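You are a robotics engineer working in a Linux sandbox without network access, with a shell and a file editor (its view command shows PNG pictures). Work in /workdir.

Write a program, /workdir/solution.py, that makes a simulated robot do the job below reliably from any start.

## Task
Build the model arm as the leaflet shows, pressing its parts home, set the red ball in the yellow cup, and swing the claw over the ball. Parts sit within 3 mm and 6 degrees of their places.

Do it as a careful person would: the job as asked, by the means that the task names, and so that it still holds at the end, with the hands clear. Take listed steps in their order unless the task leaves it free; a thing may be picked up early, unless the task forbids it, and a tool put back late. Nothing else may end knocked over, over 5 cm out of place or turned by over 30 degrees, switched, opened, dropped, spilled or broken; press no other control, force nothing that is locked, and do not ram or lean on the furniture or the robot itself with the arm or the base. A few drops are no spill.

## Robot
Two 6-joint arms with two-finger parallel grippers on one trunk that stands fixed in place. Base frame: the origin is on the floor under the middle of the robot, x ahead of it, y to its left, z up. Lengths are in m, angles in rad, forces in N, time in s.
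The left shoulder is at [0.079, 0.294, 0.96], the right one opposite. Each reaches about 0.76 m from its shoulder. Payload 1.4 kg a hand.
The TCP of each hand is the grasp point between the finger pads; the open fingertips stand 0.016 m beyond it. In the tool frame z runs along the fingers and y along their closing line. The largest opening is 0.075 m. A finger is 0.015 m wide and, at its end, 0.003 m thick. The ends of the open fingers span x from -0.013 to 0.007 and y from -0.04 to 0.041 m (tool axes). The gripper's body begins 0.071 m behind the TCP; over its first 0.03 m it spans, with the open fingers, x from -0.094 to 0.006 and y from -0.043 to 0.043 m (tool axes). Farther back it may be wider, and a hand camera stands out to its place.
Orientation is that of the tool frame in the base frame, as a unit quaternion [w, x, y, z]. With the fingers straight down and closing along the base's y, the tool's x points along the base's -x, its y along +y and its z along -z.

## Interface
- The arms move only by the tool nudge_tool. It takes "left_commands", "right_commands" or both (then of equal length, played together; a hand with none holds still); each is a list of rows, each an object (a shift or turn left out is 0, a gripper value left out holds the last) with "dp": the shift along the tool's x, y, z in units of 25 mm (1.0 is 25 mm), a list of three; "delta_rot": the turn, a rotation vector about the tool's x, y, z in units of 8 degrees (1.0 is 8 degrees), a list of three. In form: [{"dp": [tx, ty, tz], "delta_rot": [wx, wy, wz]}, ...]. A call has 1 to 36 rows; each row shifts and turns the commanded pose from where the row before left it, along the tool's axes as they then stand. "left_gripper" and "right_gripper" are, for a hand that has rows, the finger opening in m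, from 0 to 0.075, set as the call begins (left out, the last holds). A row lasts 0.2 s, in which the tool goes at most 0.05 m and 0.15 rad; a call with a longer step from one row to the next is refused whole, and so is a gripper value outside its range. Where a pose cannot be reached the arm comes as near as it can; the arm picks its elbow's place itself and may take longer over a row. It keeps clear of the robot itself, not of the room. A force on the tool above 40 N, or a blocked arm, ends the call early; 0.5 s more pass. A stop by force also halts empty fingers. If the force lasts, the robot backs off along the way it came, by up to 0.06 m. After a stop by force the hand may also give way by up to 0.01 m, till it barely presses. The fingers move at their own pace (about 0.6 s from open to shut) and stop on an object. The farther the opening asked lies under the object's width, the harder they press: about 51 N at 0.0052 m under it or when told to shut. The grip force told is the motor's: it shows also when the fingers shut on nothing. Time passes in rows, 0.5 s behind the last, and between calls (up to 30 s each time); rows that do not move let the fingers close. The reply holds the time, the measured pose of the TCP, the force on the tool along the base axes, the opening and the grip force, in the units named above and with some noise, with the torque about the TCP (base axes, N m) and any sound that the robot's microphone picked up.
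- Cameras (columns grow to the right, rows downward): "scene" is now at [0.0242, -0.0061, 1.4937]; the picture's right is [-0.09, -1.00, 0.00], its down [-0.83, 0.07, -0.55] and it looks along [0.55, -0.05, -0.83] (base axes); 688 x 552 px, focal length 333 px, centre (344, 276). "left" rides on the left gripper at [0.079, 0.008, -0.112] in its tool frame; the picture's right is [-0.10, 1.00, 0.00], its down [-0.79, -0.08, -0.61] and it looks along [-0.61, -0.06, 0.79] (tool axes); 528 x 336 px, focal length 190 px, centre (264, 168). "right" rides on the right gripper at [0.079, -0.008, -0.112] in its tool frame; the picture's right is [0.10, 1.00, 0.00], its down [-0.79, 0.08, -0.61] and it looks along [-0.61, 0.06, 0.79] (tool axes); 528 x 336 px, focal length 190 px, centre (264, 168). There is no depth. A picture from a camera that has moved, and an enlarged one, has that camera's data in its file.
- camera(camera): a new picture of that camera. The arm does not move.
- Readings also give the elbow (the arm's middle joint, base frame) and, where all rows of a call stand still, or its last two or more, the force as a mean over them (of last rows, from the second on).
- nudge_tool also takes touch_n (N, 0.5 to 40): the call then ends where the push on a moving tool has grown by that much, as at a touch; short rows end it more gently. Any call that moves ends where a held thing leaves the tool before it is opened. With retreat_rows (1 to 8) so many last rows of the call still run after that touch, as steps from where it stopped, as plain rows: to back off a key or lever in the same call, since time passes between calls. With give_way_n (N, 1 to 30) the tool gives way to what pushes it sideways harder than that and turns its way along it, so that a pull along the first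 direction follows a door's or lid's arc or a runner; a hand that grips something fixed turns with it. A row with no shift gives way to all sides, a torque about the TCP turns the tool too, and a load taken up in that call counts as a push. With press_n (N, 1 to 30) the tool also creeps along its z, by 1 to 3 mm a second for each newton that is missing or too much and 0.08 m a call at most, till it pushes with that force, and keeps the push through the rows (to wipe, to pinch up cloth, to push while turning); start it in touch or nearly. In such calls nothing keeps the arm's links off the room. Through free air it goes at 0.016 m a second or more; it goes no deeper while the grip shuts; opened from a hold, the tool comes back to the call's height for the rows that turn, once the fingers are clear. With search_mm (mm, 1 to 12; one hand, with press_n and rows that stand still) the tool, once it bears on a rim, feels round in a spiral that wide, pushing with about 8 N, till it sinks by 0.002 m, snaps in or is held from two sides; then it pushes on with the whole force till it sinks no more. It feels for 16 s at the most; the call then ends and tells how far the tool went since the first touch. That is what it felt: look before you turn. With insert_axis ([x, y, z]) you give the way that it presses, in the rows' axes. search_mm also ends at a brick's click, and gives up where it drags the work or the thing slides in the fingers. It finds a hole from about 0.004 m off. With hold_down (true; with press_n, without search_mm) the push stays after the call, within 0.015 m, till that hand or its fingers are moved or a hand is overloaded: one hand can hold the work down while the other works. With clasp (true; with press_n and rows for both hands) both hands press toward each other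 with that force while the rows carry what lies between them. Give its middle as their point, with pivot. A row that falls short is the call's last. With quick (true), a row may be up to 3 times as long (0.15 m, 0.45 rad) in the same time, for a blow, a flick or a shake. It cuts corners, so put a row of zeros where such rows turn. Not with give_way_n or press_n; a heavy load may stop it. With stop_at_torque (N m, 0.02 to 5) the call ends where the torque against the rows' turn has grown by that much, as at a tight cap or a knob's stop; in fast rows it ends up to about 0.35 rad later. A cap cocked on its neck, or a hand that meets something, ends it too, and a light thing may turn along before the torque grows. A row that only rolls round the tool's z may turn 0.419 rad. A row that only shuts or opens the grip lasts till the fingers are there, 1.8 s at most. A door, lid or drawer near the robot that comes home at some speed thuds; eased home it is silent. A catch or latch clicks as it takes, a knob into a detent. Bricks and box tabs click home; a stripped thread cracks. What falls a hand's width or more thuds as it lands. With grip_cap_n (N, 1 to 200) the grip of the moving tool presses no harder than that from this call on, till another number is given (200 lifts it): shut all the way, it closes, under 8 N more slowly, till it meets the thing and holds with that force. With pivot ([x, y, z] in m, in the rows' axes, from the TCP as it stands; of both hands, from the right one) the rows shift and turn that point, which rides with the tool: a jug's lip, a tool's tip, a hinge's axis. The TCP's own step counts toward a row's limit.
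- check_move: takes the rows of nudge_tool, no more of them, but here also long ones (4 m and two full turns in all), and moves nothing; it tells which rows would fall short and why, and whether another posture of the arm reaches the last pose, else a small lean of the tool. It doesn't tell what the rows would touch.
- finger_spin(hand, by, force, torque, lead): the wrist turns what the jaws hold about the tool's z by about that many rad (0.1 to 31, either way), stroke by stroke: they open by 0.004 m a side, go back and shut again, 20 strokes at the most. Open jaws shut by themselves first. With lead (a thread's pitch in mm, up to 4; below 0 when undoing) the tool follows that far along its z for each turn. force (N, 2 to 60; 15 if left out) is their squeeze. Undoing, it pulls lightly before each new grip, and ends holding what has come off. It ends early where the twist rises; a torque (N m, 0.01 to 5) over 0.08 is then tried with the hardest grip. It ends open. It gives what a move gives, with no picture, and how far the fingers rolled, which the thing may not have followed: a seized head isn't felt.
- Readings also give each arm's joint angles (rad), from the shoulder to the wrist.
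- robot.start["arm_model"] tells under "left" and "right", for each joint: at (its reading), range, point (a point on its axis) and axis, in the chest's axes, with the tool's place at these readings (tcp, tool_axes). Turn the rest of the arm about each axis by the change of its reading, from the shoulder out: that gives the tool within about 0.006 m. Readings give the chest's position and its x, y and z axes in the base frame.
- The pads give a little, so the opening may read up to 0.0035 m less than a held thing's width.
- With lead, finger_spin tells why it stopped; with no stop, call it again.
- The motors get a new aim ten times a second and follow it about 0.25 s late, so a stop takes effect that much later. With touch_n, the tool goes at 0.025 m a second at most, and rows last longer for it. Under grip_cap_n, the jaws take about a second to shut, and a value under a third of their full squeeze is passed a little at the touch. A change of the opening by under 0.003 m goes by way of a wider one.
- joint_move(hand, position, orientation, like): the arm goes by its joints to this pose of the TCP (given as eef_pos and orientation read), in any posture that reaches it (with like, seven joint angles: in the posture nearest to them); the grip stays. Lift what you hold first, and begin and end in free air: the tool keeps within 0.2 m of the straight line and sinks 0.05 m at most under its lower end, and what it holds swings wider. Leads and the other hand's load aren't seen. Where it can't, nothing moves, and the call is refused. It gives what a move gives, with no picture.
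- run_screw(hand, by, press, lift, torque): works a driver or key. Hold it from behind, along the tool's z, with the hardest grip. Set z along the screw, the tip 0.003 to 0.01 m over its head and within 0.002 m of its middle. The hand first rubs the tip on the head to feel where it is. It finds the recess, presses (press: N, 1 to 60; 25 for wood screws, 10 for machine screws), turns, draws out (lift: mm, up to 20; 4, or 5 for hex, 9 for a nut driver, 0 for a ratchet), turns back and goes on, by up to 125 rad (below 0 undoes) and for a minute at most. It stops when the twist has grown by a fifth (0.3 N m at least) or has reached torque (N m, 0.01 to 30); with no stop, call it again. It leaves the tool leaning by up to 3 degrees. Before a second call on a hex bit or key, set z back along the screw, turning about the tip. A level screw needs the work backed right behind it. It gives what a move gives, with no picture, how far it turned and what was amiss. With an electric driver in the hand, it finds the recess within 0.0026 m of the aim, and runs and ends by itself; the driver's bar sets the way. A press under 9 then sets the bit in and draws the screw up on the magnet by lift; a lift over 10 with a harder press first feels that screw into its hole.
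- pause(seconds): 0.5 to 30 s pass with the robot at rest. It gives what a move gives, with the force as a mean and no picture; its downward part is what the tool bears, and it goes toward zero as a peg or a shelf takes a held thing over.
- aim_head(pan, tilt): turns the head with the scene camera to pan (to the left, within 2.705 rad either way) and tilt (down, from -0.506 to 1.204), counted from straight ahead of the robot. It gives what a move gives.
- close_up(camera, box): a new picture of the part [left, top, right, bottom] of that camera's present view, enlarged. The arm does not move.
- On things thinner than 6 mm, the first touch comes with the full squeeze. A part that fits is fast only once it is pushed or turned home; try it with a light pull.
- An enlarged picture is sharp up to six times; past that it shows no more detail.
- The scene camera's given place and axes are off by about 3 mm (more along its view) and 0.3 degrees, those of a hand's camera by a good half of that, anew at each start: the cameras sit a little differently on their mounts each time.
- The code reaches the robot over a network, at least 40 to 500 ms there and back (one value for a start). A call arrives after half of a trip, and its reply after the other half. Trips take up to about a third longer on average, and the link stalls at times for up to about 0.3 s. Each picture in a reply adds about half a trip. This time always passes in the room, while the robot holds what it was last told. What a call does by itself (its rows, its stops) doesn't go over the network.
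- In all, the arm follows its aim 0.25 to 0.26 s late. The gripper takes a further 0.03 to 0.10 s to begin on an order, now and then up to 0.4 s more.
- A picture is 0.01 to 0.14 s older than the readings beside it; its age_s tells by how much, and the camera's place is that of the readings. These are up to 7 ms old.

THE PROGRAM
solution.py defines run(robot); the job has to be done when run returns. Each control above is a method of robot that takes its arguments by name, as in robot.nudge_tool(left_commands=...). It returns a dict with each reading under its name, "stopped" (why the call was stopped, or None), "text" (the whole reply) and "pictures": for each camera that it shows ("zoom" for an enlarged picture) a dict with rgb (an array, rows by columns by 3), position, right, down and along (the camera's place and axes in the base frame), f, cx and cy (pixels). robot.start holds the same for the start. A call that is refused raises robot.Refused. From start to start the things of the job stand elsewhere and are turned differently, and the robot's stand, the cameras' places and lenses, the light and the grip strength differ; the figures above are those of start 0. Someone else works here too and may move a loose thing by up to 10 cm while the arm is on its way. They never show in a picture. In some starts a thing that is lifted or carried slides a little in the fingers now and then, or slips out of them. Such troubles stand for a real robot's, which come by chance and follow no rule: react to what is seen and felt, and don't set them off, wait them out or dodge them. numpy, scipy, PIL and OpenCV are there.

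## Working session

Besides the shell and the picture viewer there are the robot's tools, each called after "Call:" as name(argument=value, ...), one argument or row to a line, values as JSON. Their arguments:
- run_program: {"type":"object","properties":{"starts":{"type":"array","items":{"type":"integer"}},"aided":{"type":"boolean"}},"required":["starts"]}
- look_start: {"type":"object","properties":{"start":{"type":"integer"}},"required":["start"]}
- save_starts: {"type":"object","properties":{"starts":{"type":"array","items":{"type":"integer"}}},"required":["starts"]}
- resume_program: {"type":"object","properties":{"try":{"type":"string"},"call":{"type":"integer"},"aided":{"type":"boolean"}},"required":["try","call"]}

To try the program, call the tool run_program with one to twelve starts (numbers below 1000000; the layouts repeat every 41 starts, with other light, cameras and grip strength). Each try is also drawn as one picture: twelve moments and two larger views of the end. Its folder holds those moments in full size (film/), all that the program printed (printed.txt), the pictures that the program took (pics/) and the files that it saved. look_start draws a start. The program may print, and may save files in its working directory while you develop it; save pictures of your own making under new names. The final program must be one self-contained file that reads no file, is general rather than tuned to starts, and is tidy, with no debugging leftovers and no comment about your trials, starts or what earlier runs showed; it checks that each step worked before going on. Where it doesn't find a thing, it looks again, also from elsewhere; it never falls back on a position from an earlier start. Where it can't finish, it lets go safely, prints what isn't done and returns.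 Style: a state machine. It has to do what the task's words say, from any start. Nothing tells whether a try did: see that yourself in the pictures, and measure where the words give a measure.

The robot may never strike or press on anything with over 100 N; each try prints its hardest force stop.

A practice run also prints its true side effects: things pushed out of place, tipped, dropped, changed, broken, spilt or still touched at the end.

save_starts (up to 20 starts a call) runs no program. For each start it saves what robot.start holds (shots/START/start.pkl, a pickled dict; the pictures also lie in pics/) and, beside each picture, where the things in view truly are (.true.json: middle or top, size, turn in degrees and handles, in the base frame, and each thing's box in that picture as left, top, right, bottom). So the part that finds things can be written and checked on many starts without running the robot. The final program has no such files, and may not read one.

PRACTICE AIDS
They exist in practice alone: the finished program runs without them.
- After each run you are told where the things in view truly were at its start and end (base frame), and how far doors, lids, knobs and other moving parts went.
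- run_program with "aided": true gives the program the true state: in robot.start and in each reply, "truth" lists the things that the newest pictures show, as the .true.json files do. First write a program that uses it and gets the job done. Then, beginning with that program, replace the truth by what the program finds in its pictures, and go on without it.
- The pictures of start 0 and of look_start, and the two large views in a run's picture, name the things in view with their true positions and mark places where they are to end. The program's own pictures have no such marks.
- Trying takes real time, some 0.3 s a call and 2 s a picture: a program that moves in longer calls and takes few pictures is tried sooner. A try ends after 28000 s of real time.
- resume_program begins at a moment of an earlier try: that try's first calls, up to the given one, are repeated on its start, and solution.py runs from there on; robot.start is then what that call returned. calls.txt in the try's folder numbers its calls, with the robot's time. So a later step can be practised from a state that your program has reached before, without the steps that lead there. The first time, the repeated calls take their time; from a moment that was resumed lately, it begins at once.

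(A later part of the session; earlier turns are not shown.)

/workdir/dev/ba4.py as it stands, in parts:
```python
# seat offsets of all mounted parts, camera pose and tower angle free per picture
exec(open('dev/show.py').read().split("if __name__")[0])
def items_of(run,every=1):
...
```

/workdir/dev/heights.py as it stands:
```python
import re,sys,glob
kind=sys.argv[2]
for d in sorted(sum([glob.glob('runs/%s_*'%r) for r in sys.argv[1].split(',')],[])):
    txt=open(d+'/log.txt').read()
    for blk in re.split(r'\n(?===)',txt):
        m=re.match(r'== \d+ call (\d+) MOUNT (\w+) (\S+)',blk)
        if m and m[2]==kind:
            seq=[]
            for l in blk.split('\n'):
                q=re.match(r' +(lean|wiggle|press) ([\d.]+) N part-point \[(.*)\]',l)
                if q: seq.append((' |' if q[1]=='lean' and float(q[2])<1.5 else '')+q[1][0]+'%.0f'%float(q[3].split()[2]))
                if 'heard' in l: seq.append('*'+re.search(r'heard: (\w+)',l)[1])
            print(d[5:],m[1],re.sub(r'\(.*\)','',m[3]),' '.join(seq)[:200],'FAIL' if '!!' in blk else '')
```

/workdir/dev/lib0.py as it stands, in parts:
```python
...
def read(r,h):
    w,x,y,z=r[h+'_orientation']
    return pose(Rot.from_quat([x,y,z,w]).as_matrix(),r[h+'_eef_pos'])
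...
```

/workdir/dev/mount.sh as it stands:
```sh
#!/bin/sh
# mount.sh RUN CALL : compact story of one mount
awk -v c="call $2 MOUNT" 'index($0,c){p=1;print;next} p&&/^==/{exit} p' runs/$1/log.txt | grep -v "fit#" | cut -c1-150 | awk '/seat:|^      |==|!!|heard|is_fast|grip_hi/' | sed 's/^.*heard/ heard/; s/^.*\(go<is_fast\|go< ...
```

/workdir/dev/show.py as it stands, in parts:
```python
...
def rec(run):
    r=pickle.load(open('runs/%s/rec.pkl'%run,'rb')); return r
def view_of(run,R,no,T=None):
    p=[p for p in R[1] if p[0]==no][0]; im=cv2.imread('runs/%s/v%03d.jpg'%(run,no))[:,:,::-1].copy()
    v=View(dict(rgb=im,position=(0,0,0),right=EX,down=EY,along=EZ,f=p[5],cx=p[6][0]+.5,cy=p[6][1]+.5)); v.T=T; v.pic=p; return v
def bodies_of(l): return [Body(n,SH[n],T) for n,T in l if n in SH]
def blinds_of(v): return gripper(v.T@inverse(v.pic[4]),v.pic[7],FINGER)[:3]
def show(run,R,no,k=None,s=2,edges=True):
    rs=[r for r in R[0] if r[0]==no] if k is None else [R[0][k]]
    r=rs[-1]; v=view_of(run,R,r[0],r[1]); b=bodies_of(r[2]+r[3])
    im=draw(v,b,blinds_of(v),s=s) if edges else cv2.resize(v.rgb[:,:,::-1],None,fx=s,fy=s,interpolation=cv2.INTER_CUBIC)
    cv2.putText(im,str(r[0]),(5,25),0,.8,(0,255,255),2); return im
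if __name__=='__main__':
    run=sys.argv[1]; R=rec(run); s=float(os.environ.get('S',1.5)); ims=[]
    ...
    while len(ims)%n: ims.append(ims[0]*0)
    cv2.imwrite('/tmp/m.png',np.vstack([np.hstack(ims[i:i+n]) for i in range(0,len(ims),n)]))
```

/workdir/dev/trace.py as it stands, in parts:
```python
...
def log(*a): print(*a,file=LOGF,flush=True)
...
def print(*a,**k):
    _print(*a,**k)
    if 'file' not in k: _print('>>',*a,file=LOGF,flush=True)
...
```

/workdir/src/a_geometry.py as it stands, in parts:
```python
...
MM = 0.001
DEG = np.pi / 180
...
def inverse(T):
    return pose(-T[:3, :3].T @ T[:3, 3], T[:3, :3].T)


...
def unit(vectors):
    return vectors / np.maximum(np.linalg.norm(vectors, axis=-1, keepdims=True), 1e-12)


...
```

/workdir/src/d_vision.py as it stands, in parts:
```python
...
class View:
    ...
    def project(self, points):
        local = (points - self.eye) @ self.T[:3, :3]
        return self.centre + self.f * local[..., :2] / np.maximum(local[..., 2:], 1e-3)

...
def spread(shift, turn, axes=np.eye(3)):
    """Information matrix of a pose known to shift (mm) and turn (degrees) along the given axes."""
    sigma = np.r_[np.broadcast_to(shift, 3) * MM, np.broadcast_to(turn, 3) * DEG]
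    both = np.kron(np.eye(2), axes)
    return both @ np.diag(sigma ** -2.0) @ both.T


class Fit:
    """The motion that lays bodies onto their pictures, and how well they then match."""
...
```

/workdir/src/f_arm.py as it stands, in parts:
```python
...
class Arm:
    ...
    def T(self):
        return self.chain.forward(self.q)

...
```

```bash
cd /workdir && grep -n "MOUNT cup" runs/023_start15/log.txt; W=420 dev/mount.sh 023_start15 $(grep "MOUNT cup" runs/023_start15/log.txt | head -1 | awk '{print $4}') | head -8; W=420 dev/mount.sh 023_start15 $(grep "MOUNT cup" runs/023_start15/log.txt | tail -1 | awk '{print $4}'); grep -h -B6 -A3 "heard: pop" runs/02*/log.txt | grep -v "fit#" | cut -c1-190; python3 dev/heights.py 023,022 cup
```

```text
43:== 76 call 42 MOUNT cup R(433,-326,16)t13/g58 c0.0 route 0.0
340:== 259 call 211 MOUNT cup R(433,-326,16)t13/g58 c0.1 route 3.1
== 76 call 42 MOUNT cup R(433,-326,16)t13/g58 c0.0 route 0.0; 
 OFF [-4.3 4.4 49.4 | 1.8 1.8 -0.0] grip [-0.3 -0.7 2.7 | -0.2 1.3 -0.0]; 
 OFF [-1.3 -0.9 9.3 | -0.4 -0.3 0.0] grip [-0.2 -0.7 2.6 | -0.2 1.6 -0.0]; 
 OFF [3.4 0.7 15.9 | -0.9 -0.9 0.0] grip [-0.2 -0.7 2.6 | -0.2 1.6 -0.0]; l1.0  [-1.4 0.3 6.5]; l3.0  [-1.3 -0.1 6.2]; w1.2  [ 0. -1.5 0.9]; p2  [0.8 0.2 0.8]; p4  [-0.6 -0.6 0.3]; p6  [-0.2 -1.1 0. ]; p8  [ 0.4 -0.1 -0.1]; p10  [ 0.4 -0.6 0.6]; p12  [ 0.2 -1.3 -0.5]; p14  [ 0.3 -0.5 -0.5]; 
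 OFF [-0.2 -0.2 0.9 | 0.1 0.0 -0.0] grip [-0.3 -0.7 2.7 | -0.3 1.6 -0.0]; p2  [0.2 0.2 0.1]; p4  [-0.3 -0.2 0.3]; p6  [0.6 0.1 0.6]; p8  [ 0.1 -0.3 -0.3]; p10  [0.2 0.3 0.7]; p12  [ 0.5 -0.2 0.6]; p14  [-0.1 0.7 0.2]; go<is_fast [-0.4 -0.2 -0.2 | 0.1 0.2 -0.2] w38.1 F [-2.0, 0.0, -0.4] ; 
 OFF [-1.5 0.3 13.7 | -0.0 0.5 0.0] grip [-0.2 -0.8 2.6 | -0.3 1.5 0.0]; 
 OFF [1.8 -0.2 12.6 | -0.2 -0.2 0.0] grip [-0.2 -0.7 2.7 | -0.3 1.6 -0.0]; l1.0  [-1.2 0.4 3.5]; p2  [ 0.7 -0. 0.7]; p2  [-0.6 0. 0.4]; p4  [-0.6 -0. 0.4]; p6  [-0.3 -0.3 0. ]; p8  [ 0.3 0.5 -0.1]; p10  [ 0.7 -0.4 0.2]; p12  [-0.1 -0.9 -0.1]; p14  [-0.3 0. -0.7]; 
 OFF [-0.1 0.1 1.0 | -0.1 0.3 0.0] grip [-0.2 -0.8 2.7 | -0.3 1.7 -0.1]; p2  [ 1. -1.3 1.4]; p4  [ 0.7 -0.7 0.2]; p6  [ 0.4 -0.2 0.2]; p8  [ 0.4 -1.5 0.2]; p10  [ 0.6 -1.4 0.8]; p12  [ 0.5 -1. -0.2]; p14  [ 0.2 -1.1 0.1]; go<is_fast [-0.2 1.0 -0.7 | 0.1 0.2 0.2] w38.1 F [0.6, -0.3, -0.6] ; 
== 259 call 211 MOUNT cup R(433,-326,16)t13/g58 c0.1 route 3.1; 
 OFF [-0.2 -2.0 47.4 | 0.4 -0.8 -0.0] grip [1.0 -0.7 3.2 | -0.2 3.4 -0.0]; 
 OFF [2.5 -0.5 12.9 | 0.0 -1.2 -0.0] grip [1.1 -0.8 3.1 | -0.1 3.8 0.0]; l1.0  [-1.4 0.8 6.3]; l3.0  [-1.1 0.9 6. ]; w1.2  [-0.2 -0. 0.9]; p2  [-0. 0.7 0.6]; p4  [0.1 0.4 0.4]; p6  [0.9 0.1 0.7]; p8  [0.7 0.5 0.4]; p10  [0.4 0.3 0.4]; p12  [0.5 0.2 0.4]; p14  [ 0.1 0.5 -0.1]; 
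 OFF [0.3 0.4 0.6 | -0.2 -0.1 0.0] grip [1.0 -0.8 3.1 | -0.2 4.0 -0.0]; p2  [-0.5 0. 0.3]; p4  [-0.3 0.1 0.3]; p6  [0.7 0.3 0.4]; p8  [0.5 0.3 0.4]; p10  [ 0.7 -0.2 -0.5]; p12  [0.6 0.1 0. ]; p14  [ 0.4 -0.2 0.1]; go<is_fast [0.5 -0.9 2.7 | -0.1 -0.3 -0.1] w38.0 F [1.3, 0.3, -0.6] ; 
 OFF [-1.6 0.0 13.5 | -0.2 1.2 -0.0] grip [1.0 -0.8 3.1 | -0.1 3.5 -0.0]; 
 OFF [1.7 -0.1 12.2 | -0.1 0.2 0.0] grip [1.1 -0.7 3.0 | -0.1 3.8 -0.0]; l1.0  [-1.5 -0. 6.2]; l3.0  [-0.7 0.5 0.8]; heard: snap']; p2  [0.8 0.2 1. ]; heard: pop'];

   66 r lean<find_pegs<fit_part n2 at [ 430.7 -417.4  781.2]  w38.5 F [-2.0, 0.5, 2.7] 
      lean 1.0 N part-point [-1.1 -0.2  5.9]
   67 r lean<find_pegs<fit_part n2 at [ 431.2 -417.7  780.8]  w38.5 F [-0.6, -0.6, 2.6] 
      lean 3.0 N part-point [-0.5 -0.5  5.5]
   72 r wiggle<find_pegs<fit_part n18 at [ 432.  -417.7  775.1]  w38.5 F [-0.4, 0.2, -1.1] ['heard: snap']
      wiggle 1.2 N part-point [ 0.3 -0.5 -0.2]
   72 r relax<let_go<fit_part n2 at [ 431.6 -418.   775.1]  w38.5 F [0.3, 0.3, -0.5] ['heard: pop']
   74 r let_go<fit_part<mount n1 at [ 432.4 -415.4  775.5]  w57.3 F [0.9, 0.0, 0.2] 
   76 r go<fit_part<mount n10 at [ 425.2 -413.4  825.3] miss [1.6 -1.3 -0.3 | -0.1 0.0 -0.2] w57.9 F [0.8, -1.0, -0.5] 
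== 76 call 38 INSPECT  
--
   305 r lean<find_pegs<fit_part n2 at [ 434.2 -325.9  783.1]  w38.0 F [-1.7, -0.4, 2.6] 
      lean 1.0 N part-point [-1.5 -0.   6.2]
   306 r lean<find_pegs<fit_part n2 at [ 434.9 -325.3  777.6]  w38.0 F [-3.5, 0.6, 3.4] 
      lean 3.0 N part-point [-0.7  0.5  0.8]
   307 r press<press_home<fit_part n2 at [ 436.  -325.8  777.9]  w38.0 F [6.8, 0.8, -0.3] ['heard: snap']
      press 2 N part-point [0.8 0.2 1. ]
   308 r relax<let_go<fit_part n2 at [ 434.9 -325.8  777.9]  w38.0 F [-1.9, -0.3, 1.2] ['heard: pop']
   310 r let_go<fit_part<mount n1 at [ 433.8 -323.6  778.2]  w57.9 F [-3.3, 1.3, 0.7] 
   312 r go<fit_part<mount n10 at [ 441.4 -320.3  829.5] miss [-0.9 0.0 -2.3 | -0.2 0.3 0.3] w57.9 F [0.1, -0.2, 0.3] 
== 312 call 248 INSPECT  
022_start0 26 Rt51/g58  |l4 *snap p1 
022_start11 23 Rt30/g58  |l5 l5 w2 *snap p0 
022_start12 49 Rt38/g58  |l6 l6 w2 *snap p0 
022_start13 24 Rt45/g58  |l5 l4 *snap p-1 
022_start14 25 Rt29/g58  |l7 l7 w2 *snap p0 
022_start15 26 Rt1/g58  |l6 l3 p0 *snap p0 
022_start17 25 Rt29/g58  |l5 l4 *snap p0 
022_start18 27 Rt38/g58  |l5 l5 *snap w-0 
022_start2 70 Rt30/g58  |l5 l2 *snap p-0 
022_start4 23 Lt38/g58  |l3 *snap p0 
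022_start6 26 Rt1/g58  |l7 l6 *snap w1 
022_start7 25 Rt10/g58  |l6 l6 *snap w-0 *pop 
023_start0 26 Rt50/g58  |l7 l7 w2 *snap p0 
023_start1 24 Rt30/g58  |l3 *snap p-2 
023_start11 25 Rt30/g58  |l4 l3 *snap p-0 
023_start12 49 Rt0/g58  |l5 l2 *snap p0 
023_start13 23 Rt44/g58  |l6 l6 w2 *snap p-0 
023_start15 42 Rt13/g58  |l6 l6 w1 p1 p0 p0 p-0 p1 p-0 p-0 p0 p0 p1 p-0 p1 p1 p0  |l4 p1 p0 p0 p0 p-0 p0 p-0 p-1 p1 p0 p0 p0 p1 p-0 p0  |l1 p1 p-0 p0 p0 p0 p0 p-0 p1 p1 p0 p1 p1 p1 p0  |l3 p0 p-0 p-0 p-0 p-1 p-0 p-0 p-0 p1 p FAIL
023_start15 211 Rt13/g58  |l6 l6 w1 p1 p0 p1 p0 p0 p0 p-0 p0 p0 p0 p0 p-0 p0 p0  |l6 l1 *snap p1 *pop 
023_start16 49 Rt0/g58  |l7 l5 *snap w0 
023_start18 26 Rt38/g58  |l4 *snap p-1 
023_start2 46 Rt29/g58  |l5 l4 *snap p0 
023_start5 25 Rt38/g58  |l5 l4 *snap p0 
023_start6 76 Rt19/g58  |l7 l3 *snap p1 
023_start7 25 Rt10/g58  |l7 l4 *snap p-0 
```

```bash
cd /workdir && cat > /tmp/t3.py <<'E'
import re,sys,glob,numpy as np
rows=[]
for d in sorted(glob.glob('runs/023_*')+glob.glob('runs/022_*')):
    txt=open(d+'/log.txt').read()
    for blk in re.split(r'\n(?===)',txt):
        m=re.match(r'== \d+ call (\d+) MOUNT (\w+) (\S+)',blk)
        if m:
            first={}
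            for no,mm,n in re.findall(r'fit#(\d+)/\d+ find_load .* m([\d.]+) n(\d+)',blk): first.setdefault(no,(float(mm),int(n)))
            ms=[v[0] for v in first.values()]
            if ms: rows.append((np.median(ms[:3]),d[5:],m[1],m[2],re.sub(r'\(.*\)','',m[3]),blk.count('lean 1.0'),ms[:4],list(first.values())[0][1],'FAIL' if '!!' in blk else ''))
rows.sort()
for r in rows[:28]: print('%.2f'%r[0],*r[1:])
print(len(rows))
E
python3 /tmp/t3.py
```

```text
0.38 023_start16 73 blue Rt10/g48 6 [0.38, 0.36, 0.38, 0.47] 142 FAIL
0.47 022_start15 51 blue Lt45/g45 5 [0.62, 0.46, 0.47, 0.49] 73 
0.49 023_start15 471 orange Lt28/g45 5 [0.71, 0.47, 0.49, 0.51] 137 
0.53 022_start15 186 orange Lt29/g45 1 [0.69, 0.53, 0.5, 0.54] 143 
0.53 023_start15 262 blue Lt45/g45 6 [0.59, 0.47, 0.53, 0.61] 84 FAIL
0.55 023_start5 119 orange Lt30/g45 1 [0.82, 0.55, 0.55] 131 
0.57 023_start2 208 orange Rt38/g45 1 [0.64, 0.5] 112 
0.58 023_start13 188 boom Lt38/g38 1 [0.73, 0.58, 0.56] 215 
0.58 023_start5 56 blue Lt44/g45 1 [0.75, 0.58, 0.55] 68 
0.59 023_start2 335 boom Rt31/g38 1 [0.62, 0.56] 293 
0.60 022_start11 231 boom Lt38/g38 1 [0.71, 0.6, 0.52] 216 
0.61 023_start16 676 jaw Rt31/g42 1 [0.34, 0.61, 0.72, 0.72] 66 
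0.62 022_start4 77 blue Rt38/g45 1 [0.62, 0.61, 0.66] 94 
0.62 023_start11 227 boom Lt38/g38 1 [0.72, 0.59, 0.62] 209 
0.63 022_start14 148 orange Lt38/g45 1 [0.78, 0.62, 0.63, 0.68] 114 
0.63 022_start18 314 boom Rt38/g38 1 [0.72, 0.63, 0.61] 221 
0.63 023_start5 172 boom Lt38/g38 1 [0.68, 0.63, 0.61] 258 
0.64 022_start18 396 green Rt30/g45 1 [0.67, 0.6] 105 
0.64 022_start13 200 boom Lt38/g38 1 [0.74, 0.64, 0.6] 239 
0.64 023_start13 114 orange Lt20/g45 1 [0.8, 0.61, 0.64] 158 
0.64 023_start18 371 green Rt30/g45 1 [0.65, 0.63] 105 
0.64 023_start7 302 strut Rt6/g38 6 [0.64, 0.64, 0.6, 0.64] 134 FAIL
0.64 023_start7 83 controller Lt52/g58 4 [0.64, 0.69, 0.63, 0.59] 95 
0.65 022_start13 115 orange Lt20/g45 1 [0.76, 0.62, 0.65] 158 
0.65 023_start7 206 strut Rt1/g38 6 [0.61, 0.7, 0.65, 0.67] 136 FAIL
0.66 023_start0 237 boom Rt44/g38 1 [0.77, 0.62, 0.66] 143 
0.66 023_start16 183 blue Rt10/g48 1 [0.63, 0.66, 0.66] 124 
0.66 023_start18 288 boom Rt38/g38 1 [0.62, 0.67, 0.66] 222 
267
```

```bash
cd /workdir && W=250 dev/mount.sh 023_start15 471; awk '/call 471 MOUNT/{p=1;next} p&&/^==/{exit} p' runs/023_start15/log.txt | grep find_load | awk '{split($1,a,"/"); if(a[1]!=l){print}; l=a[1]}' | head -16
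```

```text
== 677 call 471 MOUNT orange L(431,-166,28)t28/g45 c0.1 route 0.1; 
 OFF [-10.4 0.6 49.3 | 1.7 2.8 -0.9] grip [-0.4 2.9 1.8 | -0.3 -0.8 0.0]; 
 OFF [-0.7 1.8 9.1 | 0.8 0.1 -0.0] grip [-0.2 2.7 1.6 | -0.8 -1.1 -0.0]; 
 OFF [-0.4 0.2 15.6 | 0.1 -0.0 0.1] grip [-0.4 2.7 1.7 | -0.9 -1.1 0.0]; 
 OFF [0.7 -1.8 15.7 | -0.3 -0.3 -0.3] grip [-0.4 2.7 1.7 | -0.8 -0.9 -0.1]; l1.0  [-0.2 -0.4 10.4]; l3.0  [-0.2 -1.2 10.1]; w1.2  [ 0.5 -1.3 11.1]; w2.4  [ 0.3 -1.6 11.3]; 
 OFF [0.9 -0.8 11.7 | -0.1 0.0 -0.1] grip [-0.2 2.7 1.6 | -0.9 -1.2 -0.0]; 
 OFF [2.0 -2.2 15.8 | -0.4 -0.0 0.0] grip [-0.3 2.8 1.6 | -0.8 -1.3 -0.0]; l1.0  [-0.6 -0.8 10.3]; l3.0  [-0.5 -1.2 9.7]; w1.2  [ 1.3 -0.7 10.9]; w2.4  [ 1.7 -0.9 10.9]; 
 OFF [1.7 -0.0 11.7 | 0.1 -0.1 0.1] grip [-0.3 2.8 1.5 | -0.7 -1.3 -0.1]; 
 OFF [2.8 -1.2 15.7 | -0.0 -0.3 0.1] grip [-0.5 2.7 1.7 | -0.8 -1.2 0.0]; l1.0  [-0.2 -0.7 10.1]; l3.0  [-0.5 -0.8 9.5]; w1.2  [ 0. -1.6 11. ]; w2.4  [ 0. -1.5 10.9]; 
 OFF [2.3 0.1 11.4 | 0.2 0.4 0.3] grip [-0.4 2.8 1.6 | -0.8 -1.4 -0.0]; 
 OFF [2.4 -0.2 13.8 | -0.1 0.6 0.4] grip [-0.7 2.9 1.8 | -0.5 -1.3 0.0]; 
 OFF [-0.4 -0.2 13.6 | 0.1 1.2 -0.1] grip [-0.4 2.8 1.6 | -0.8 -1.4 0.1]; l1.0  [-0.5 -0.4 10.2]; l3.0  [-0.4 -0.7 9.8]; w1.2  [-0. -0.5 11. ]; w2.4  [ 0.4 -0.1 11. ]; 
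 OFF [-1.6 -0.3 11.6 | -0.0 0.1 -0.2] grip [-0.3 2.7 1.5 | -0.8 -1.6 0.1]; 
 OFF [-0.4 -1.6 17.1 | -0.4 -0.2 0.1] grip [-0.6 2.8 1.6 | -0.8 -1.5 -0.1]; 
 OFF [1.9 0.0 17.8 | -0.0 -0.9 0.5] grip [-0.5 2.8 1.6 | -0.8 -1.5 -0.1]; l1.0  [-1.3 -0.2 2.3]; heard: snap']; p2  [-0.9 -0.7 2.2];

     fit#80/358 find_load orange [-1.5 -2.5 -1.3 | 0.9 0.7 -0.0] m0.71 n137
     fit#81/362 find_load orange [-1.4 -2.3 -1.1 | 1.6 0.8 0.0] m0.47 n136
     fit#82/411 find_load orange [-1.3 -2.4 -1.2 | 1.5 0.7 -0.0] m0.49 n137
     fit#83/415 find_load orange [-1.3 -2.4 -1.1 | 1.4 0.6 0.0] m0.51 n140
     fit#84/419 find_load orange [-1.5 -2.3 -1.1 | 1.6 0.8 0.0] m0.49 n137
     fit#85/423 find_load orange [-1.4 -2.4 -1.1 | 1.5 0.9 0.0] m0.48 n136
     fit#86/427 find_load orange [-1.4 -2.4 -1.0 | 1.5 1.0 0.1] m0.43 n137
     fit#87/431 find_load orange [-1.2 -2.5 -1.2 | 1.6 0.9 -0.1] m0.49 n137
     fit#88/435 find_load orange [-1.3 -2.4 -1.0 | 1.6 1.0 -0.0] m0.45 n136
     fit#89/439 find_load orange [-1.1 -2.7 -1.3 | 1.4 1.2 -0.1] m0.45 n140
     fit#90/443 find_load orange [-1.4 -2.4 -1.1 | 1.6 1.1 -0.1] m0.47 n136
     fit#91/447 find_load orange [-1.4 -2.4 -1.0 | 1.7 1.2 -0.1] m0.46 n136
     fit#92/451 find_load orange [-1.2 -2.5 -1.1 | 1.7 1.2 0.0] m0.49 n136
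     fit#93/455 find_load orange [-1.2 -2.5 -1.1 | 1.7 1.2 0.1] m0.48 n136
```

```bash
cd /workdir && export OMP_NUM_THREADS=1 OPENBLAS_NUM_THREADS=1 && cat > dev/t_depth.py <<'E'
exec(open('dev/show.py').read().replace("if __name__=='__main__':","if 0:"))
import re
def g6(s): return '[%s|%s]'%(' '.join('%.1f'%x for x in s[:3]/MM),' '.join('%.1f'%x for x in s[3:]/DEG))
for run in sys.argv[1:]:
    txt=open('runs/%s/log.txt'%run).read(); R=rec(run)
    for blk in re.split(r'\n(?===)',txt):
        m=re.match(r'== \d+ call (\d+) MOUNT (\w+) (\S+)',blk)
        if not m: continue
        first={}
        for no,k,mm in re.findall(r'fit#(\d+)/(\d+) find_load .* m([\d.]+) n',blk): first.setdefault(no,(int(k),float(mm)))
        hs=re.findall(r'press 2 N part-point \[(.*)\]',blk)
        out=[]
        for k,mm in list(first.values())[:2]:
            r=R[0][k]; v=view_of(run,R,r[0],r[1]); T=v.T@inverse(v.pic[4]); held=bodies_of(r[2]); others=bodies_of(r[3])+blinds_of(v)
            sight=unit(T[:3,3]-v.eye); res=[]
            for d in (0,-3,3):
                f=Fit([v],held,others,T[:3,3],spread((3,2,3),(1,1.5,1),T[:3,:3]),(12,7,4,3),np.r_[sight*d*MM,0,0,0]); res.append((f.match,f.step@np.r_[sight,0,0,0]/MM))
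            b=max(res); out.append('%.2f->%.2f d%+.1f'%(mm,*b)+('!' if b[0]>mm+0.1 else ' '))
        print(run[4:],m[1],m[2][:5],re.sub(r'\(.*\)|/.*','',m[3]),'n%d'%blk.count('lean 1.0'),'h',hs[-1].split()[2] if hs else '-',*out)
E
python3 dev/t_depth.py 023_start15 023_start11 023_start7 023_start5 023_start2 023_start13| awk '{printf "%-70s%s", $0, (NR%2?"":"\n")}'
```

```text
start15 42 cup Rt13 n6 h 0.1 0.97->0.97 d+0.1  0.99->0.99 d+0.1       start15 211 cup Rt13 n2 h 1. 0.95->0.94 d+0.1  0.94->0.94 d+0.1       
start15 262 blue Lt45 n6 h - 0.59->0.58 d+0.7  0.47->0.54 d+0.6       start15 419 blue Rt0 n1 h -0.8 0.92->0.93 d+0.1  0.84->0.85 d-0.1     
start15 448 contr Lt20 n1 h -0.4 0.97->0.97 d-0.0  0.99->0.99 d-0.0   start15 471 orang Lt28 n5 h 2.2 0.71->0.71 d+0.8  0.47->0.51 d+0.2    
start15 566 strut Rt38 n1 h 0.6 0.90->0.89 d-0.6  0.83->0.81 d-0.3    start15 628 boom Rt10 n1 h 0.7 0.89->0.88 d+0.0  0.86->0.86 d-0.1     
start15 657 weigh Rt10 n1 h 0.6 0.92->0.92 d-0.6  0.93->0.92 d-0.7    start15 693 weigh Rt20 n1 h -0. 0.96->0.96 d+0.7  0.90->0.91 d+0.6    
start15 723 green Rt19 n1 h 0.6 0.83->0.84 d-0.5  0.71->0.74 d-0.4    start15 774 jaw Rt29 n2 h -1.3 0.89->0.90 d+0.1  0.82->0.84 d-0.4     
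start15 887 jaw Rt9 n6 h - 0.95->0.93 d-0.1  0.92->0.91 d-0.5         start15 979 jaw Rt10 n1 h - 0.90->0.91 d-0.7  0.93->0.92 d-0.6        
start11 25 cup Rt30 n1 h -0.4 0.89->0.89 d+0.5  0.93->0.93 d-0.0      start11 79 blue Rt10 n1 h -0.4 0.82->0.83 d+0.1  0.70->0.73 d-0.1     
start11 107 contr Lt20 n1 h 0.7 0.97->0.98 d+0.0  0.99->0.99 d+0.0    start11 144 orang Lt37 n1 h 0.3 0.82->0.82 d+0.5  0.69->0.71 d+0.1    
start11 198 strut Rt1 n1 h 1.6 0.72->0.73 d+4.4  0.79->0.79 d+0.5     start11 227 boom Lt38 n1 h - 0.72->0.72 d-0.0  0.59->0.61 d-0.0       
start11 256 weigh Rt10 n1 h -0.4 0.82->0.83 d+0.7  0.85->0.85 d+0.3   start11 287 weigh Lt38 n1 h 1.5 0.94->0.96 d+0.6  0.97->0.96 d+0.5    
start11 322 green Rt20 n1 h -0.8 0.85->0.85 d+0.2  0.74->0.76 d+0.4   start11 372 jaw Rt30 n6 h - 0.83->0.87 d-1.1  0.60->0.70 d-2.5        
start11 476 jaw Rt30 n1 h -0.5 0.85->0.90 d-1.3  0.58->0.79 d-2.8!    start11 566 jaw Rt30 n1 h 0.5 0.94->0.92 d-0.5  0.86->0.86 d-0.8      
start11 593 ball Rt0 n1 h 0.9 0.93->0.92 d+0.1  0.82->0.80 d+0.2      start7 25 cup Rt10 n1 h -0.4 0.91->0.90 d-0.4  0.93->0.93 d-0.3       
start7 50 blue Rt43 n1 h -0.4 0.85->0.85 d-0.1  0.84->0.83 d-0.1      start7 83 contr Lt52 n4 h 0.9 0.64->0.64 d+0.1  0.69->0.73 d+0.3      
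start7 176 orang Rt30 n1 h 0.4 0.87->0.85 d-0.1  0.77->0.79 d+0.2     start7 206 strut Rt1 n6 h - 0.61->0.72 d-0.7! 0.70->0.78 d-1.3        
start7 302 strut Rt6 n6 h - 0.64->0.76 d+0.6! 0.64->0.68 d-1.2        start7 410 strut Rt16 n1 h 0.5 0.79->0.77 d+0.1  0.68->0.70 d+0.1     
start7 464 boom Rt11 n1 h -0.6 0.78->0.79 d-0.1  0.73->0.69 d-2.0     start7 494 weigh Rt10 n1 h -0.7 0.90->0.93 d-0.0  0.97->0.96 d-0.1    
start7 533 weigh Rt11 n1 h 0.7 0.93->0.96 d+0.9  0.92->0.92 d+0.6     start7 568 green Rt10 n1 h -0.3 0.88->0.89 d+0.1  0.79->0.79 d+0.1    
start7 612 jaw Rt38 n1 h -0.3 0.79->0.80 d+0.1  0.80->0.88 d-1.2      start7 718 jaw Rt10 n2 h 1.8 0.96->0.95 d-0.3  0.96->0.95 d-0.7       
start7 758 ball Rt19 n1 h 0.7 0.83->0.79 d-0.1  0.85->0.82 d-0.0      start5 25 cup Rt38 n1 h 0.2 0.86->0.84 d-0.0  0.94->0.91 d-0.4        
start5 56 blue Lt44 n1 h 1.4 0.75->0.74 d+0.5  0.58->0.58 d-0.4       start5 83 contr Lt20 n1 h 1.5 0.95->0.95 d+0.0  0.97->0.97 d+0.0      
start5 119 orang Lt30 n1 h 1. 0.82->0.77 d-0.6  0.55->0.58 d-0.5      start5 145 strut Lt38 n1 h - 0.86->0.86 d+0.2  0.80->0.82 d+0.1       
start5 172 boom Lt38 n1 h 2.3 0.68->0.68 d+0.0  0.63->0.63 d-0.0      start5 207 weigh Rt20 n1 h 0.9 0.90->0.90 d+1.0  0.88->0.85 d+0.8     
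start5 243 weigh Lt39 n1 h 1.6 0.87->0.90 d+1.6  0.87->0.90 d+0.8     start5 281 green Rt21 n2 h 1.8 0.86->0.86 d+0.1  0.74->0.73 d+0.0     
start5 384 jaw Rt29 n3 h -1.3 0.88->0.90 d+0.4  0.72->0.80 d-0.4      start5 479 jaw Rt31 n1 h -0.5 0.86->0.88 d-0.9  0.94->0.95 d-0.6      
start5 503 ball Rt0 n1 h 0.4 0.87->0.91 d-0.0  0.75->0.76 d+0.2       start2 46 cup Rt29 n1 h 0.1 0.94->0.92 d+0.0  0.96->0.95 d-0.3        
start2 101 blue Rt11 n1 h 0.2 0.81->0.81 d-0.2  0.81->0.80 d-0.2      start2 151 contr Rt10 n1 h 1.4 0.98->0.97 d+0.0  0.95->0.95 d+0.0     
start2 208 orang Rt38 n1 h 0.1 0.64->0.58 d-1.2  0.50->0.56 d-0.6     start2 258 strut Rt11 n1 h 0.9 0.80->0.79 d-0.1  0.77->0.79 d-0.3     
start2 335 boom Rt31 n1 h 1.3 0.62->0.62 d-0.4  0.56->0.59 d-0.3      start2 364 weigh Rt9 n1 h 0.6 0.77->0.78 d+0.7  0.70->0.73 d+0.0      
start2 420 weigh Rt19 n1 h -0.2 0.82->0.83 d+0.3  0.79->0.78 d+0.0    start2 449 green Rt30 n1 h 0. 0.83->0.81 d+0.2  0.76->0.77 d+0.0      
start2 477 jaw Rt60 n1 h -0.8 0.85->0.85 d+0.3  0.64->0.64 d-0.2      start2 531 jaw Rt37 n1 h -0.4 0.80->0.83 d+1.6  0.80->0.87 d+1.8      
start2 575 ball Rt30 n1 h 0.3 0.91->0.89 d+0.1  0.67->0.69 d+0.1      start13 23 cup Rt44 n1 h -0.5 0.84->0.85 d-0.0  0.90->0.89 d-0.1      
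start13 54 blue Lt30 n1 h - 0.80->0.80 d+0.3  0.75->0.76 d+0.3        start13 83 contr Lt10 n1 h 1.1 0.98->0.98 d-0.0  0.99->0.99 d-0.0     
start13 114 orang Lt20 n1 h 0.5 0.80->0.79 d+0.1  0.61->0.61 d+0.0    start13 141 strut Lt32 n1 h 0.2 0.76->0.77 d+0.3  0.67->0.67 d+0.2    
start13 188 boom Lt38 n1 h 2.1 0.73->0.73 d+0.1  0.58->0.60 d+0.3     start13 216 weigh Rt21 n1 h -0.1 0.86->0.84 d+0.1  0.88->0.87 d+0.0   
start13 251 weigh Lt30 n1 h -0.6 0.81->0.83 d+0.4  0.84->0.85 d+0.3   start13 282 green Lt44 n1 h 1.4 0.75->0.77 d-0.5  0.71->0.72 d-0.1    
start13 314 jaw Rt44 n1 h 0. 0.85->0.88 d+0.8  0.52->0.61 d+2.6       start13 346 jaw Rt38 n1 h 1.5 0.86->0.88 d+0.4  0.83->0.84 d+0.0      
start13 375 ball Rt10 n1 h -0.2 0.87->0.86 d+0.0  0.72->0.75 d+0.2    
```

```bash
cd /workdir && awk '/call 262 MOUNT/{p=1;next} p&&/^==/{exit} p' runs/023_start15/log.txt | grep find_load | awk '{split($1,a,"/"); if(a[1]!=l){print}; l=a[1]}' | head -3; awk '/call 206 MOUNT/{p=1;next} p&&/^==/{exit} p' runs/023_start7/log.txt | grep find_load | awk '{split($1,a,"/"); if(a[1]!=l){print}; l=a[1]}' | head -5
```

```text
     fit#34/120 find_load blue [-2.6 -0.8 0.8 | 1.2 0.0 0.4] m0.59 n84
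     fit#35/123 find_load blue [-2.6 -1.0 1.6 | 1.7 -0.0 0.5] m0.47 n83
     fit#36/171 find_load blue [-2.6 -0.6 1.7 | 2.5 -0.0 0.3] m0.53 n82
     fit#47/191 find_load strut [1.6 -0.6 0.1 | -1.5 -3.2 0.0] m0.61 n136
     fit#48/195 find_load strut [1.6 -0.7 0.1 | -1.8 -3.4 0.0] m0.70 n135
     fit#49/199 find_load strut [1.7 -0.7 0.2 | -1.7 -3.5 0.0] m0.65 n135
     fit#50/203 find_load strut [1.8 -0.6 -0.0 | -1.8 -3.4 -0.0] m0.67 n133
     fit#51/207 find_load strut [1.7 -0.6 0.1 | -1.8 -3.4 0.0] m0.55 n135
```

```bash
cd /workdir && python3 - <<'E'
exec(open('dev/show.py').read().replace("if __name__=='__main__':","if 0:"))
ims=[]
for run,k in (('023_start15',362),('023_start15',123),('023_start7',195)):
  for e in (0,1):
    R=rec(run); im=show(run,R,None,k,3,e); r=R[0][k]; v=view_of(run,R,r[0],r[1]); c=(v.project(bodies_of(r[2])[0].middle)*3).astype(int)
    y=int(np.clip(c[1]-290,0,im.shape[0]-580)); x=int(np.clip(c[0]-400,0,im.shape[1]-800)); ims.append(im[y:y+580,x:x+800])
cv2.imwrite('/tmp/m.png',np.vstack([np.hstack(ims[i:i+2]) for i in range(0,6,2)]))
E
```

```text
(no output)
```

View /tmp/m.png

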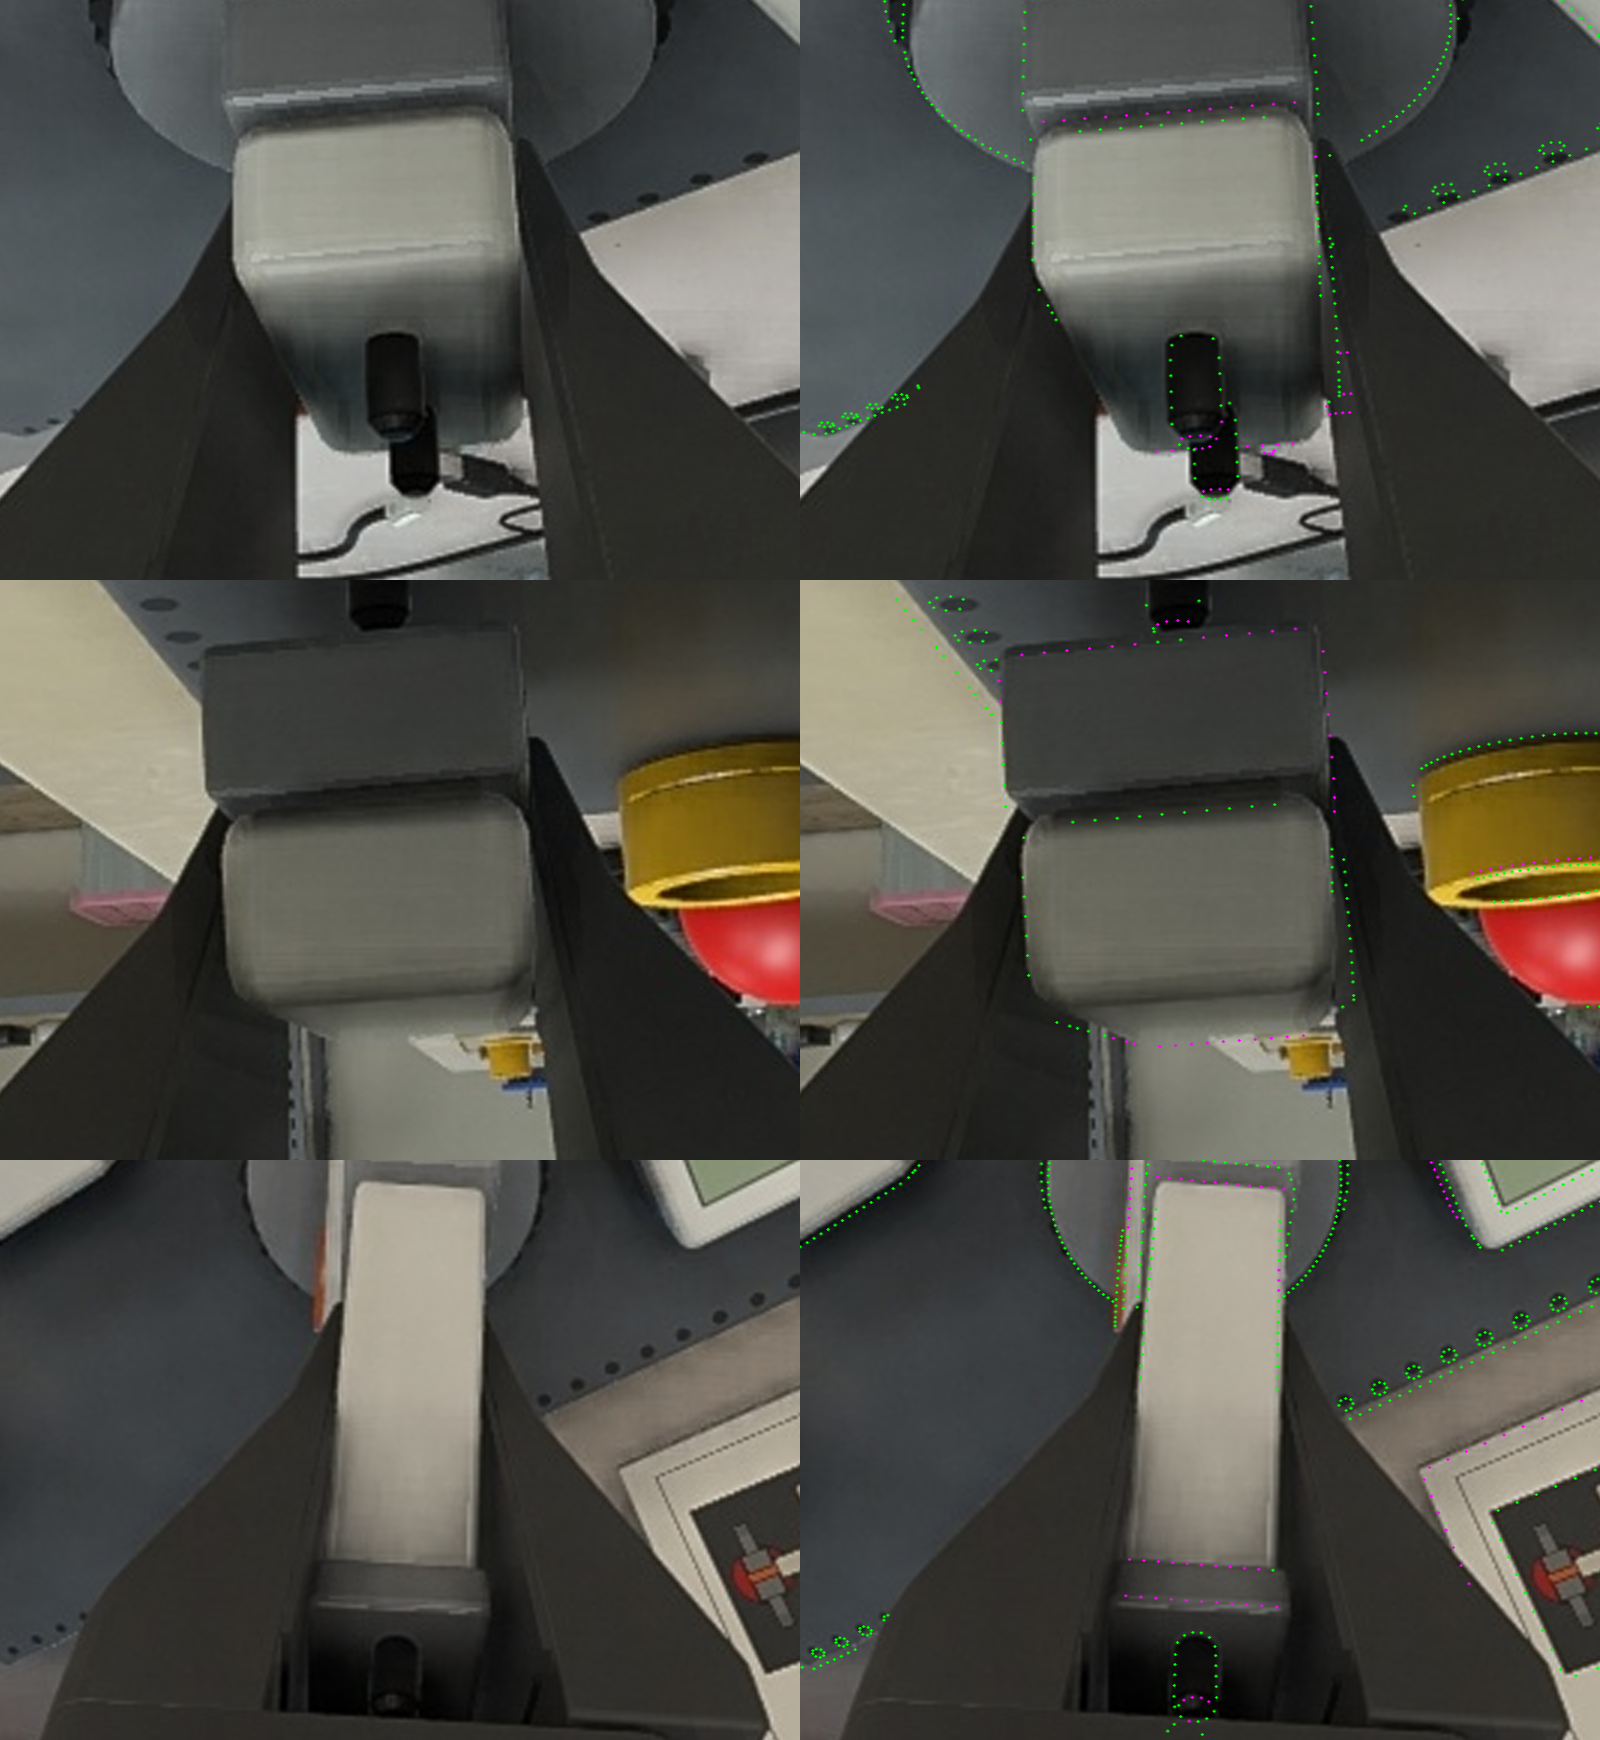

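```bash
cd /workdir && awk '/call 611 MOUNT/{p=1;print;next} p&&/^==/{exit} p' runs/023_start16/log.txt | grep -v "fit#.*find_load" | cut -c1-175 | head -48; grep -B3 "call 611 MOUNT" <(grep "^==" runs/023_start16/log.txt) | cut -c1-160
```

```text
== 1122 call 611 MOUNT jaw R(590,-354,151)t30/g42 c0.2 route 0.2
   1131 r travel<hover<fit_part n31 at [ 587.6 -353.5  969.5] miss [-0.3 -3.2 -1.2 | -0.3 0.3 -0.5] w23.0 F [0.8, -0.1, -0.3] 
     fit#141/508 find_self 5 [-0.8 -0.5 -1.0 | 0.1 -0.1 0.3] m0.80 n530
     fit#141/509 find_model 8 [0.0 -0.0 -0.0 | 0.0 0.0 -0.0] m0.58 n304
     fit#141/510 find_seat boom [-0.1 -0.2 -0.3 | -0.0 -0.0 -0.3] m0.87 n66
    seat: part is off [2.1 5.5 54.9 | 0.4 -0.2 0.3] swing 53.5 grip [0.1 2.0 0.9 | -0.4 -1.0 0.1]
   1134 r go<align<fit_part n8 at [ 588.6 -350.6  967.9] miss [-1.7 -7.7 -36.3 | -2.2 3.3 -0.7] w23.0 F [2.3, -3.1, 8.7] 
     fit#142/539 find_self 5 [-0.5 0.7 -0.5 | 0.2 0.0 0.2] m0.84 n232
     fit#142/540 find_model 8 [0.0 0.0 -0.0 | 0.0 0.0 2.0] m0.42 n210
     fit#142/541 find_seat boom [0.6 -0.9 -0.8 | 0.1 -0.2 -0.5] m0.81 n76
    seat: part is off [1.3 4.2 43.8 | 2.0 -3.6 -1.0] swing 55.5 grip [1.0 2.2 10.9 | -0.3 -0.6 -0.1]
   1138 r go<align<fit_part n7 at [ 590.2 -350.   968.3] miss [-0.1 -4.4 -27.3 | -1.9 3.1 -0.2] w23.0 F [-1.6, -0.4, 6.0] 
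     fit#143/543 find_self 5 [-0.1 -0.2 0.0 | -0.0 0.0 -0.0] m0.89 n203
     fit#143/544 find_model 8 [0.0 0.0 0.0 | -0.0 0.0 -0.1] m0.38 n215
     fit#143/545 find_seat boom [-0.2 -0.6 -0.6 | 0.2 -0.2 -0.7] m0.86 n74
    seat: part is off [3.2 5.3 43.7 | 1.5 -3.9 0.7] swing 55.4 grip [0.7 2.2 10.6 | -0.4 -0.8 -0.3]
   1141 r go<align<fit_part n7 at [ 591.9 -350.4  968.1] miss [-2.5 -4.0 -27.0 | -2.2 3.2 0.0] w23.0 F [-4.6, 0.7, 6.7] 
     fit#144/547 find_self 5 [0.2 -0.0 0.1 | 0.1 -0.0 -0.1] m0.89 n219
     fit#144/548 find_model 8 [0.0 -0.0 -0.0 | 0.0 0.0 0.0] m0.44 n212
     fit#144/549 find_seat boom [0.0 -0.3 -1.0 | 0.1 -0.2 -0.2] m0.82 n77
    seat: part is off [3.7 3.5 43.7 | 1.8 -3.7 -0.5] swing 55.5 grip [0.8 1.0 10.7 | -0.7 -0.7 -0.3]
   1143 r go<align<fit_part n7 at [ 592.  -350.7  967.9] miss [-1.7 -2.3 -27.2 | -1.9 3.2 -0.1] w23.0 F [3.4, -4.2, 12.1] 
     fit#145/551 find_self 5 [-0.2 -0.5 0.1 | -0.0 0.0 -0.0] m0.89 n205
     fit#145/552 find_model 8 [0.0 0.0 -0.0 | 0.0 0.0 0.1] m0.39 n206
     fit#145/553 find_seat boom [-0.0 -0.4 -1.0 | 0.1 -0.2 -0.3] m0.86 n76
    seat: part is off [4.7 4.5 43.7 | 2.1 -4.0 0.2] swing 55.6 grip [0.8 2.1 10.7 | -0.3 -0.6 -0.4]
   1146 r go<align<fit_part n7 at [ 592.4 -350.7  967.4] miss [-2.6 -3.0 -26.7 | -2.4 3.5 -0.0] w23.0 F [-3.3, 0.6, 7.9] 
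   1147 r lean<find_pegs<fit_part n2 at [ 593.7 -355.2  965.8]  w23.0 F [-8.8, 0.0, 12.6] 
      lean 1.0 N part-point [ 6.6  1.4 42. ]
   1148 r lean<find_pegs<fit_part n2 at [ 594.  -355.2  965.6]  w23.0 F [-6.0, -2.1, 14.4] 
      lean 3.0 N part-point [ 7.   1.5 41.9]
   1152 r wiggle<find_pegs<fit_part n18 at [ 594.  -352.9  967.1]  w23.0 F [-2.4, -1.2, 13.1] 
      wiggle 1.2 N part-point [ 6.9  2.6 43.2]
   1157 r wiggle<find_pegs<fit_part n18 at [ 595.3 -353.9  967. ]  w23.0 F [-0.5, -3.4, 13.9] 
      wiggle 2.4 N part-point [ 8.2  1.8 43. ]
   1158 r relax<fit_part<mount n1 at [ 594.3 -354.5  968.5]  w23.0 F [-3.9, 0.8, 4.8] 
     fit#146/555 find_self 5 [-0.0 0.1 0.0 | 0.1 -0.0 0.1] m0.88 n231
     fit#146/556 find_model 8 [0.0 -0.0 -0.0 | 0.0 0.0 0.1] m0.39 n220
     fit#146/557 find_seat boom [0.4 -0.5 -1.3 | 0.2 -0.3 -0.3] m0.72 n78
    seat: part is off [6.9 1.3 44.9 | 4.3 -4.2 -0.9] swing 55.6 grip [1.0 2.1 10.7 | -0.2 -0.5 -0.1]
   1161 r go<fit_part<mount n9 at [ 599.9 -358.2  964.3] miss [-5.5 3.8 -24.7 | -3.3 3.9 0.1] w23.0 F [-2.5, -3.1, 8.1] 
     fit#147/559 find_self 12 [2.2 4.2 1.7 | -1.5 0.3 0.1] m0.53 n435
     fit#147/560 find_self 12 [6.7 -1.5 4.1 | 1.0 -0.6 -1.2] m0.37 n362
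     fit#147/561 find_seat boom [-0.4 0.0 -0.7 | -0.0 0.0 -0.5] m0.68 n166
    seat: part is off [13.1 -6.6 39.1 | 9.3 -8.6 -1.2] swing 55.6 grip [1.2 2.1 10.9 | -0.2 -0.5 0.1]
   1164 r go<align<fit_part n8 at [ 595.7 -354.   964.7] miss [-6.5 1.1 -23.5 | -1.1 3.1 0.5] w23.0 F [0.2, -3.3, 10.8] 
     fit#148/563 find_self 5 [-0.5 0.1 -2.9 | 0.1 0.1 0.3] m0.82 n240
     fit#148/564 find_model 8 [-0.0 -0.0 -0.0 | 0.0 0.0 -1.6] m0.30 n212
== 1042 call 575 INSPECT  
== 1042 call 576 PICK jaw L(557,-96,15)t50/g16 c1.6 route 11.9
== 1078 call 591 HAND_OVER jaw L(429,70,160)t64/g18 c0.0 R(429,70,160)t87/g42 c0.0 route 7.1
== 1122 call 611 MOUNT jaw R(590,-354,151)t30/g42 c0.2 route 0.2
```

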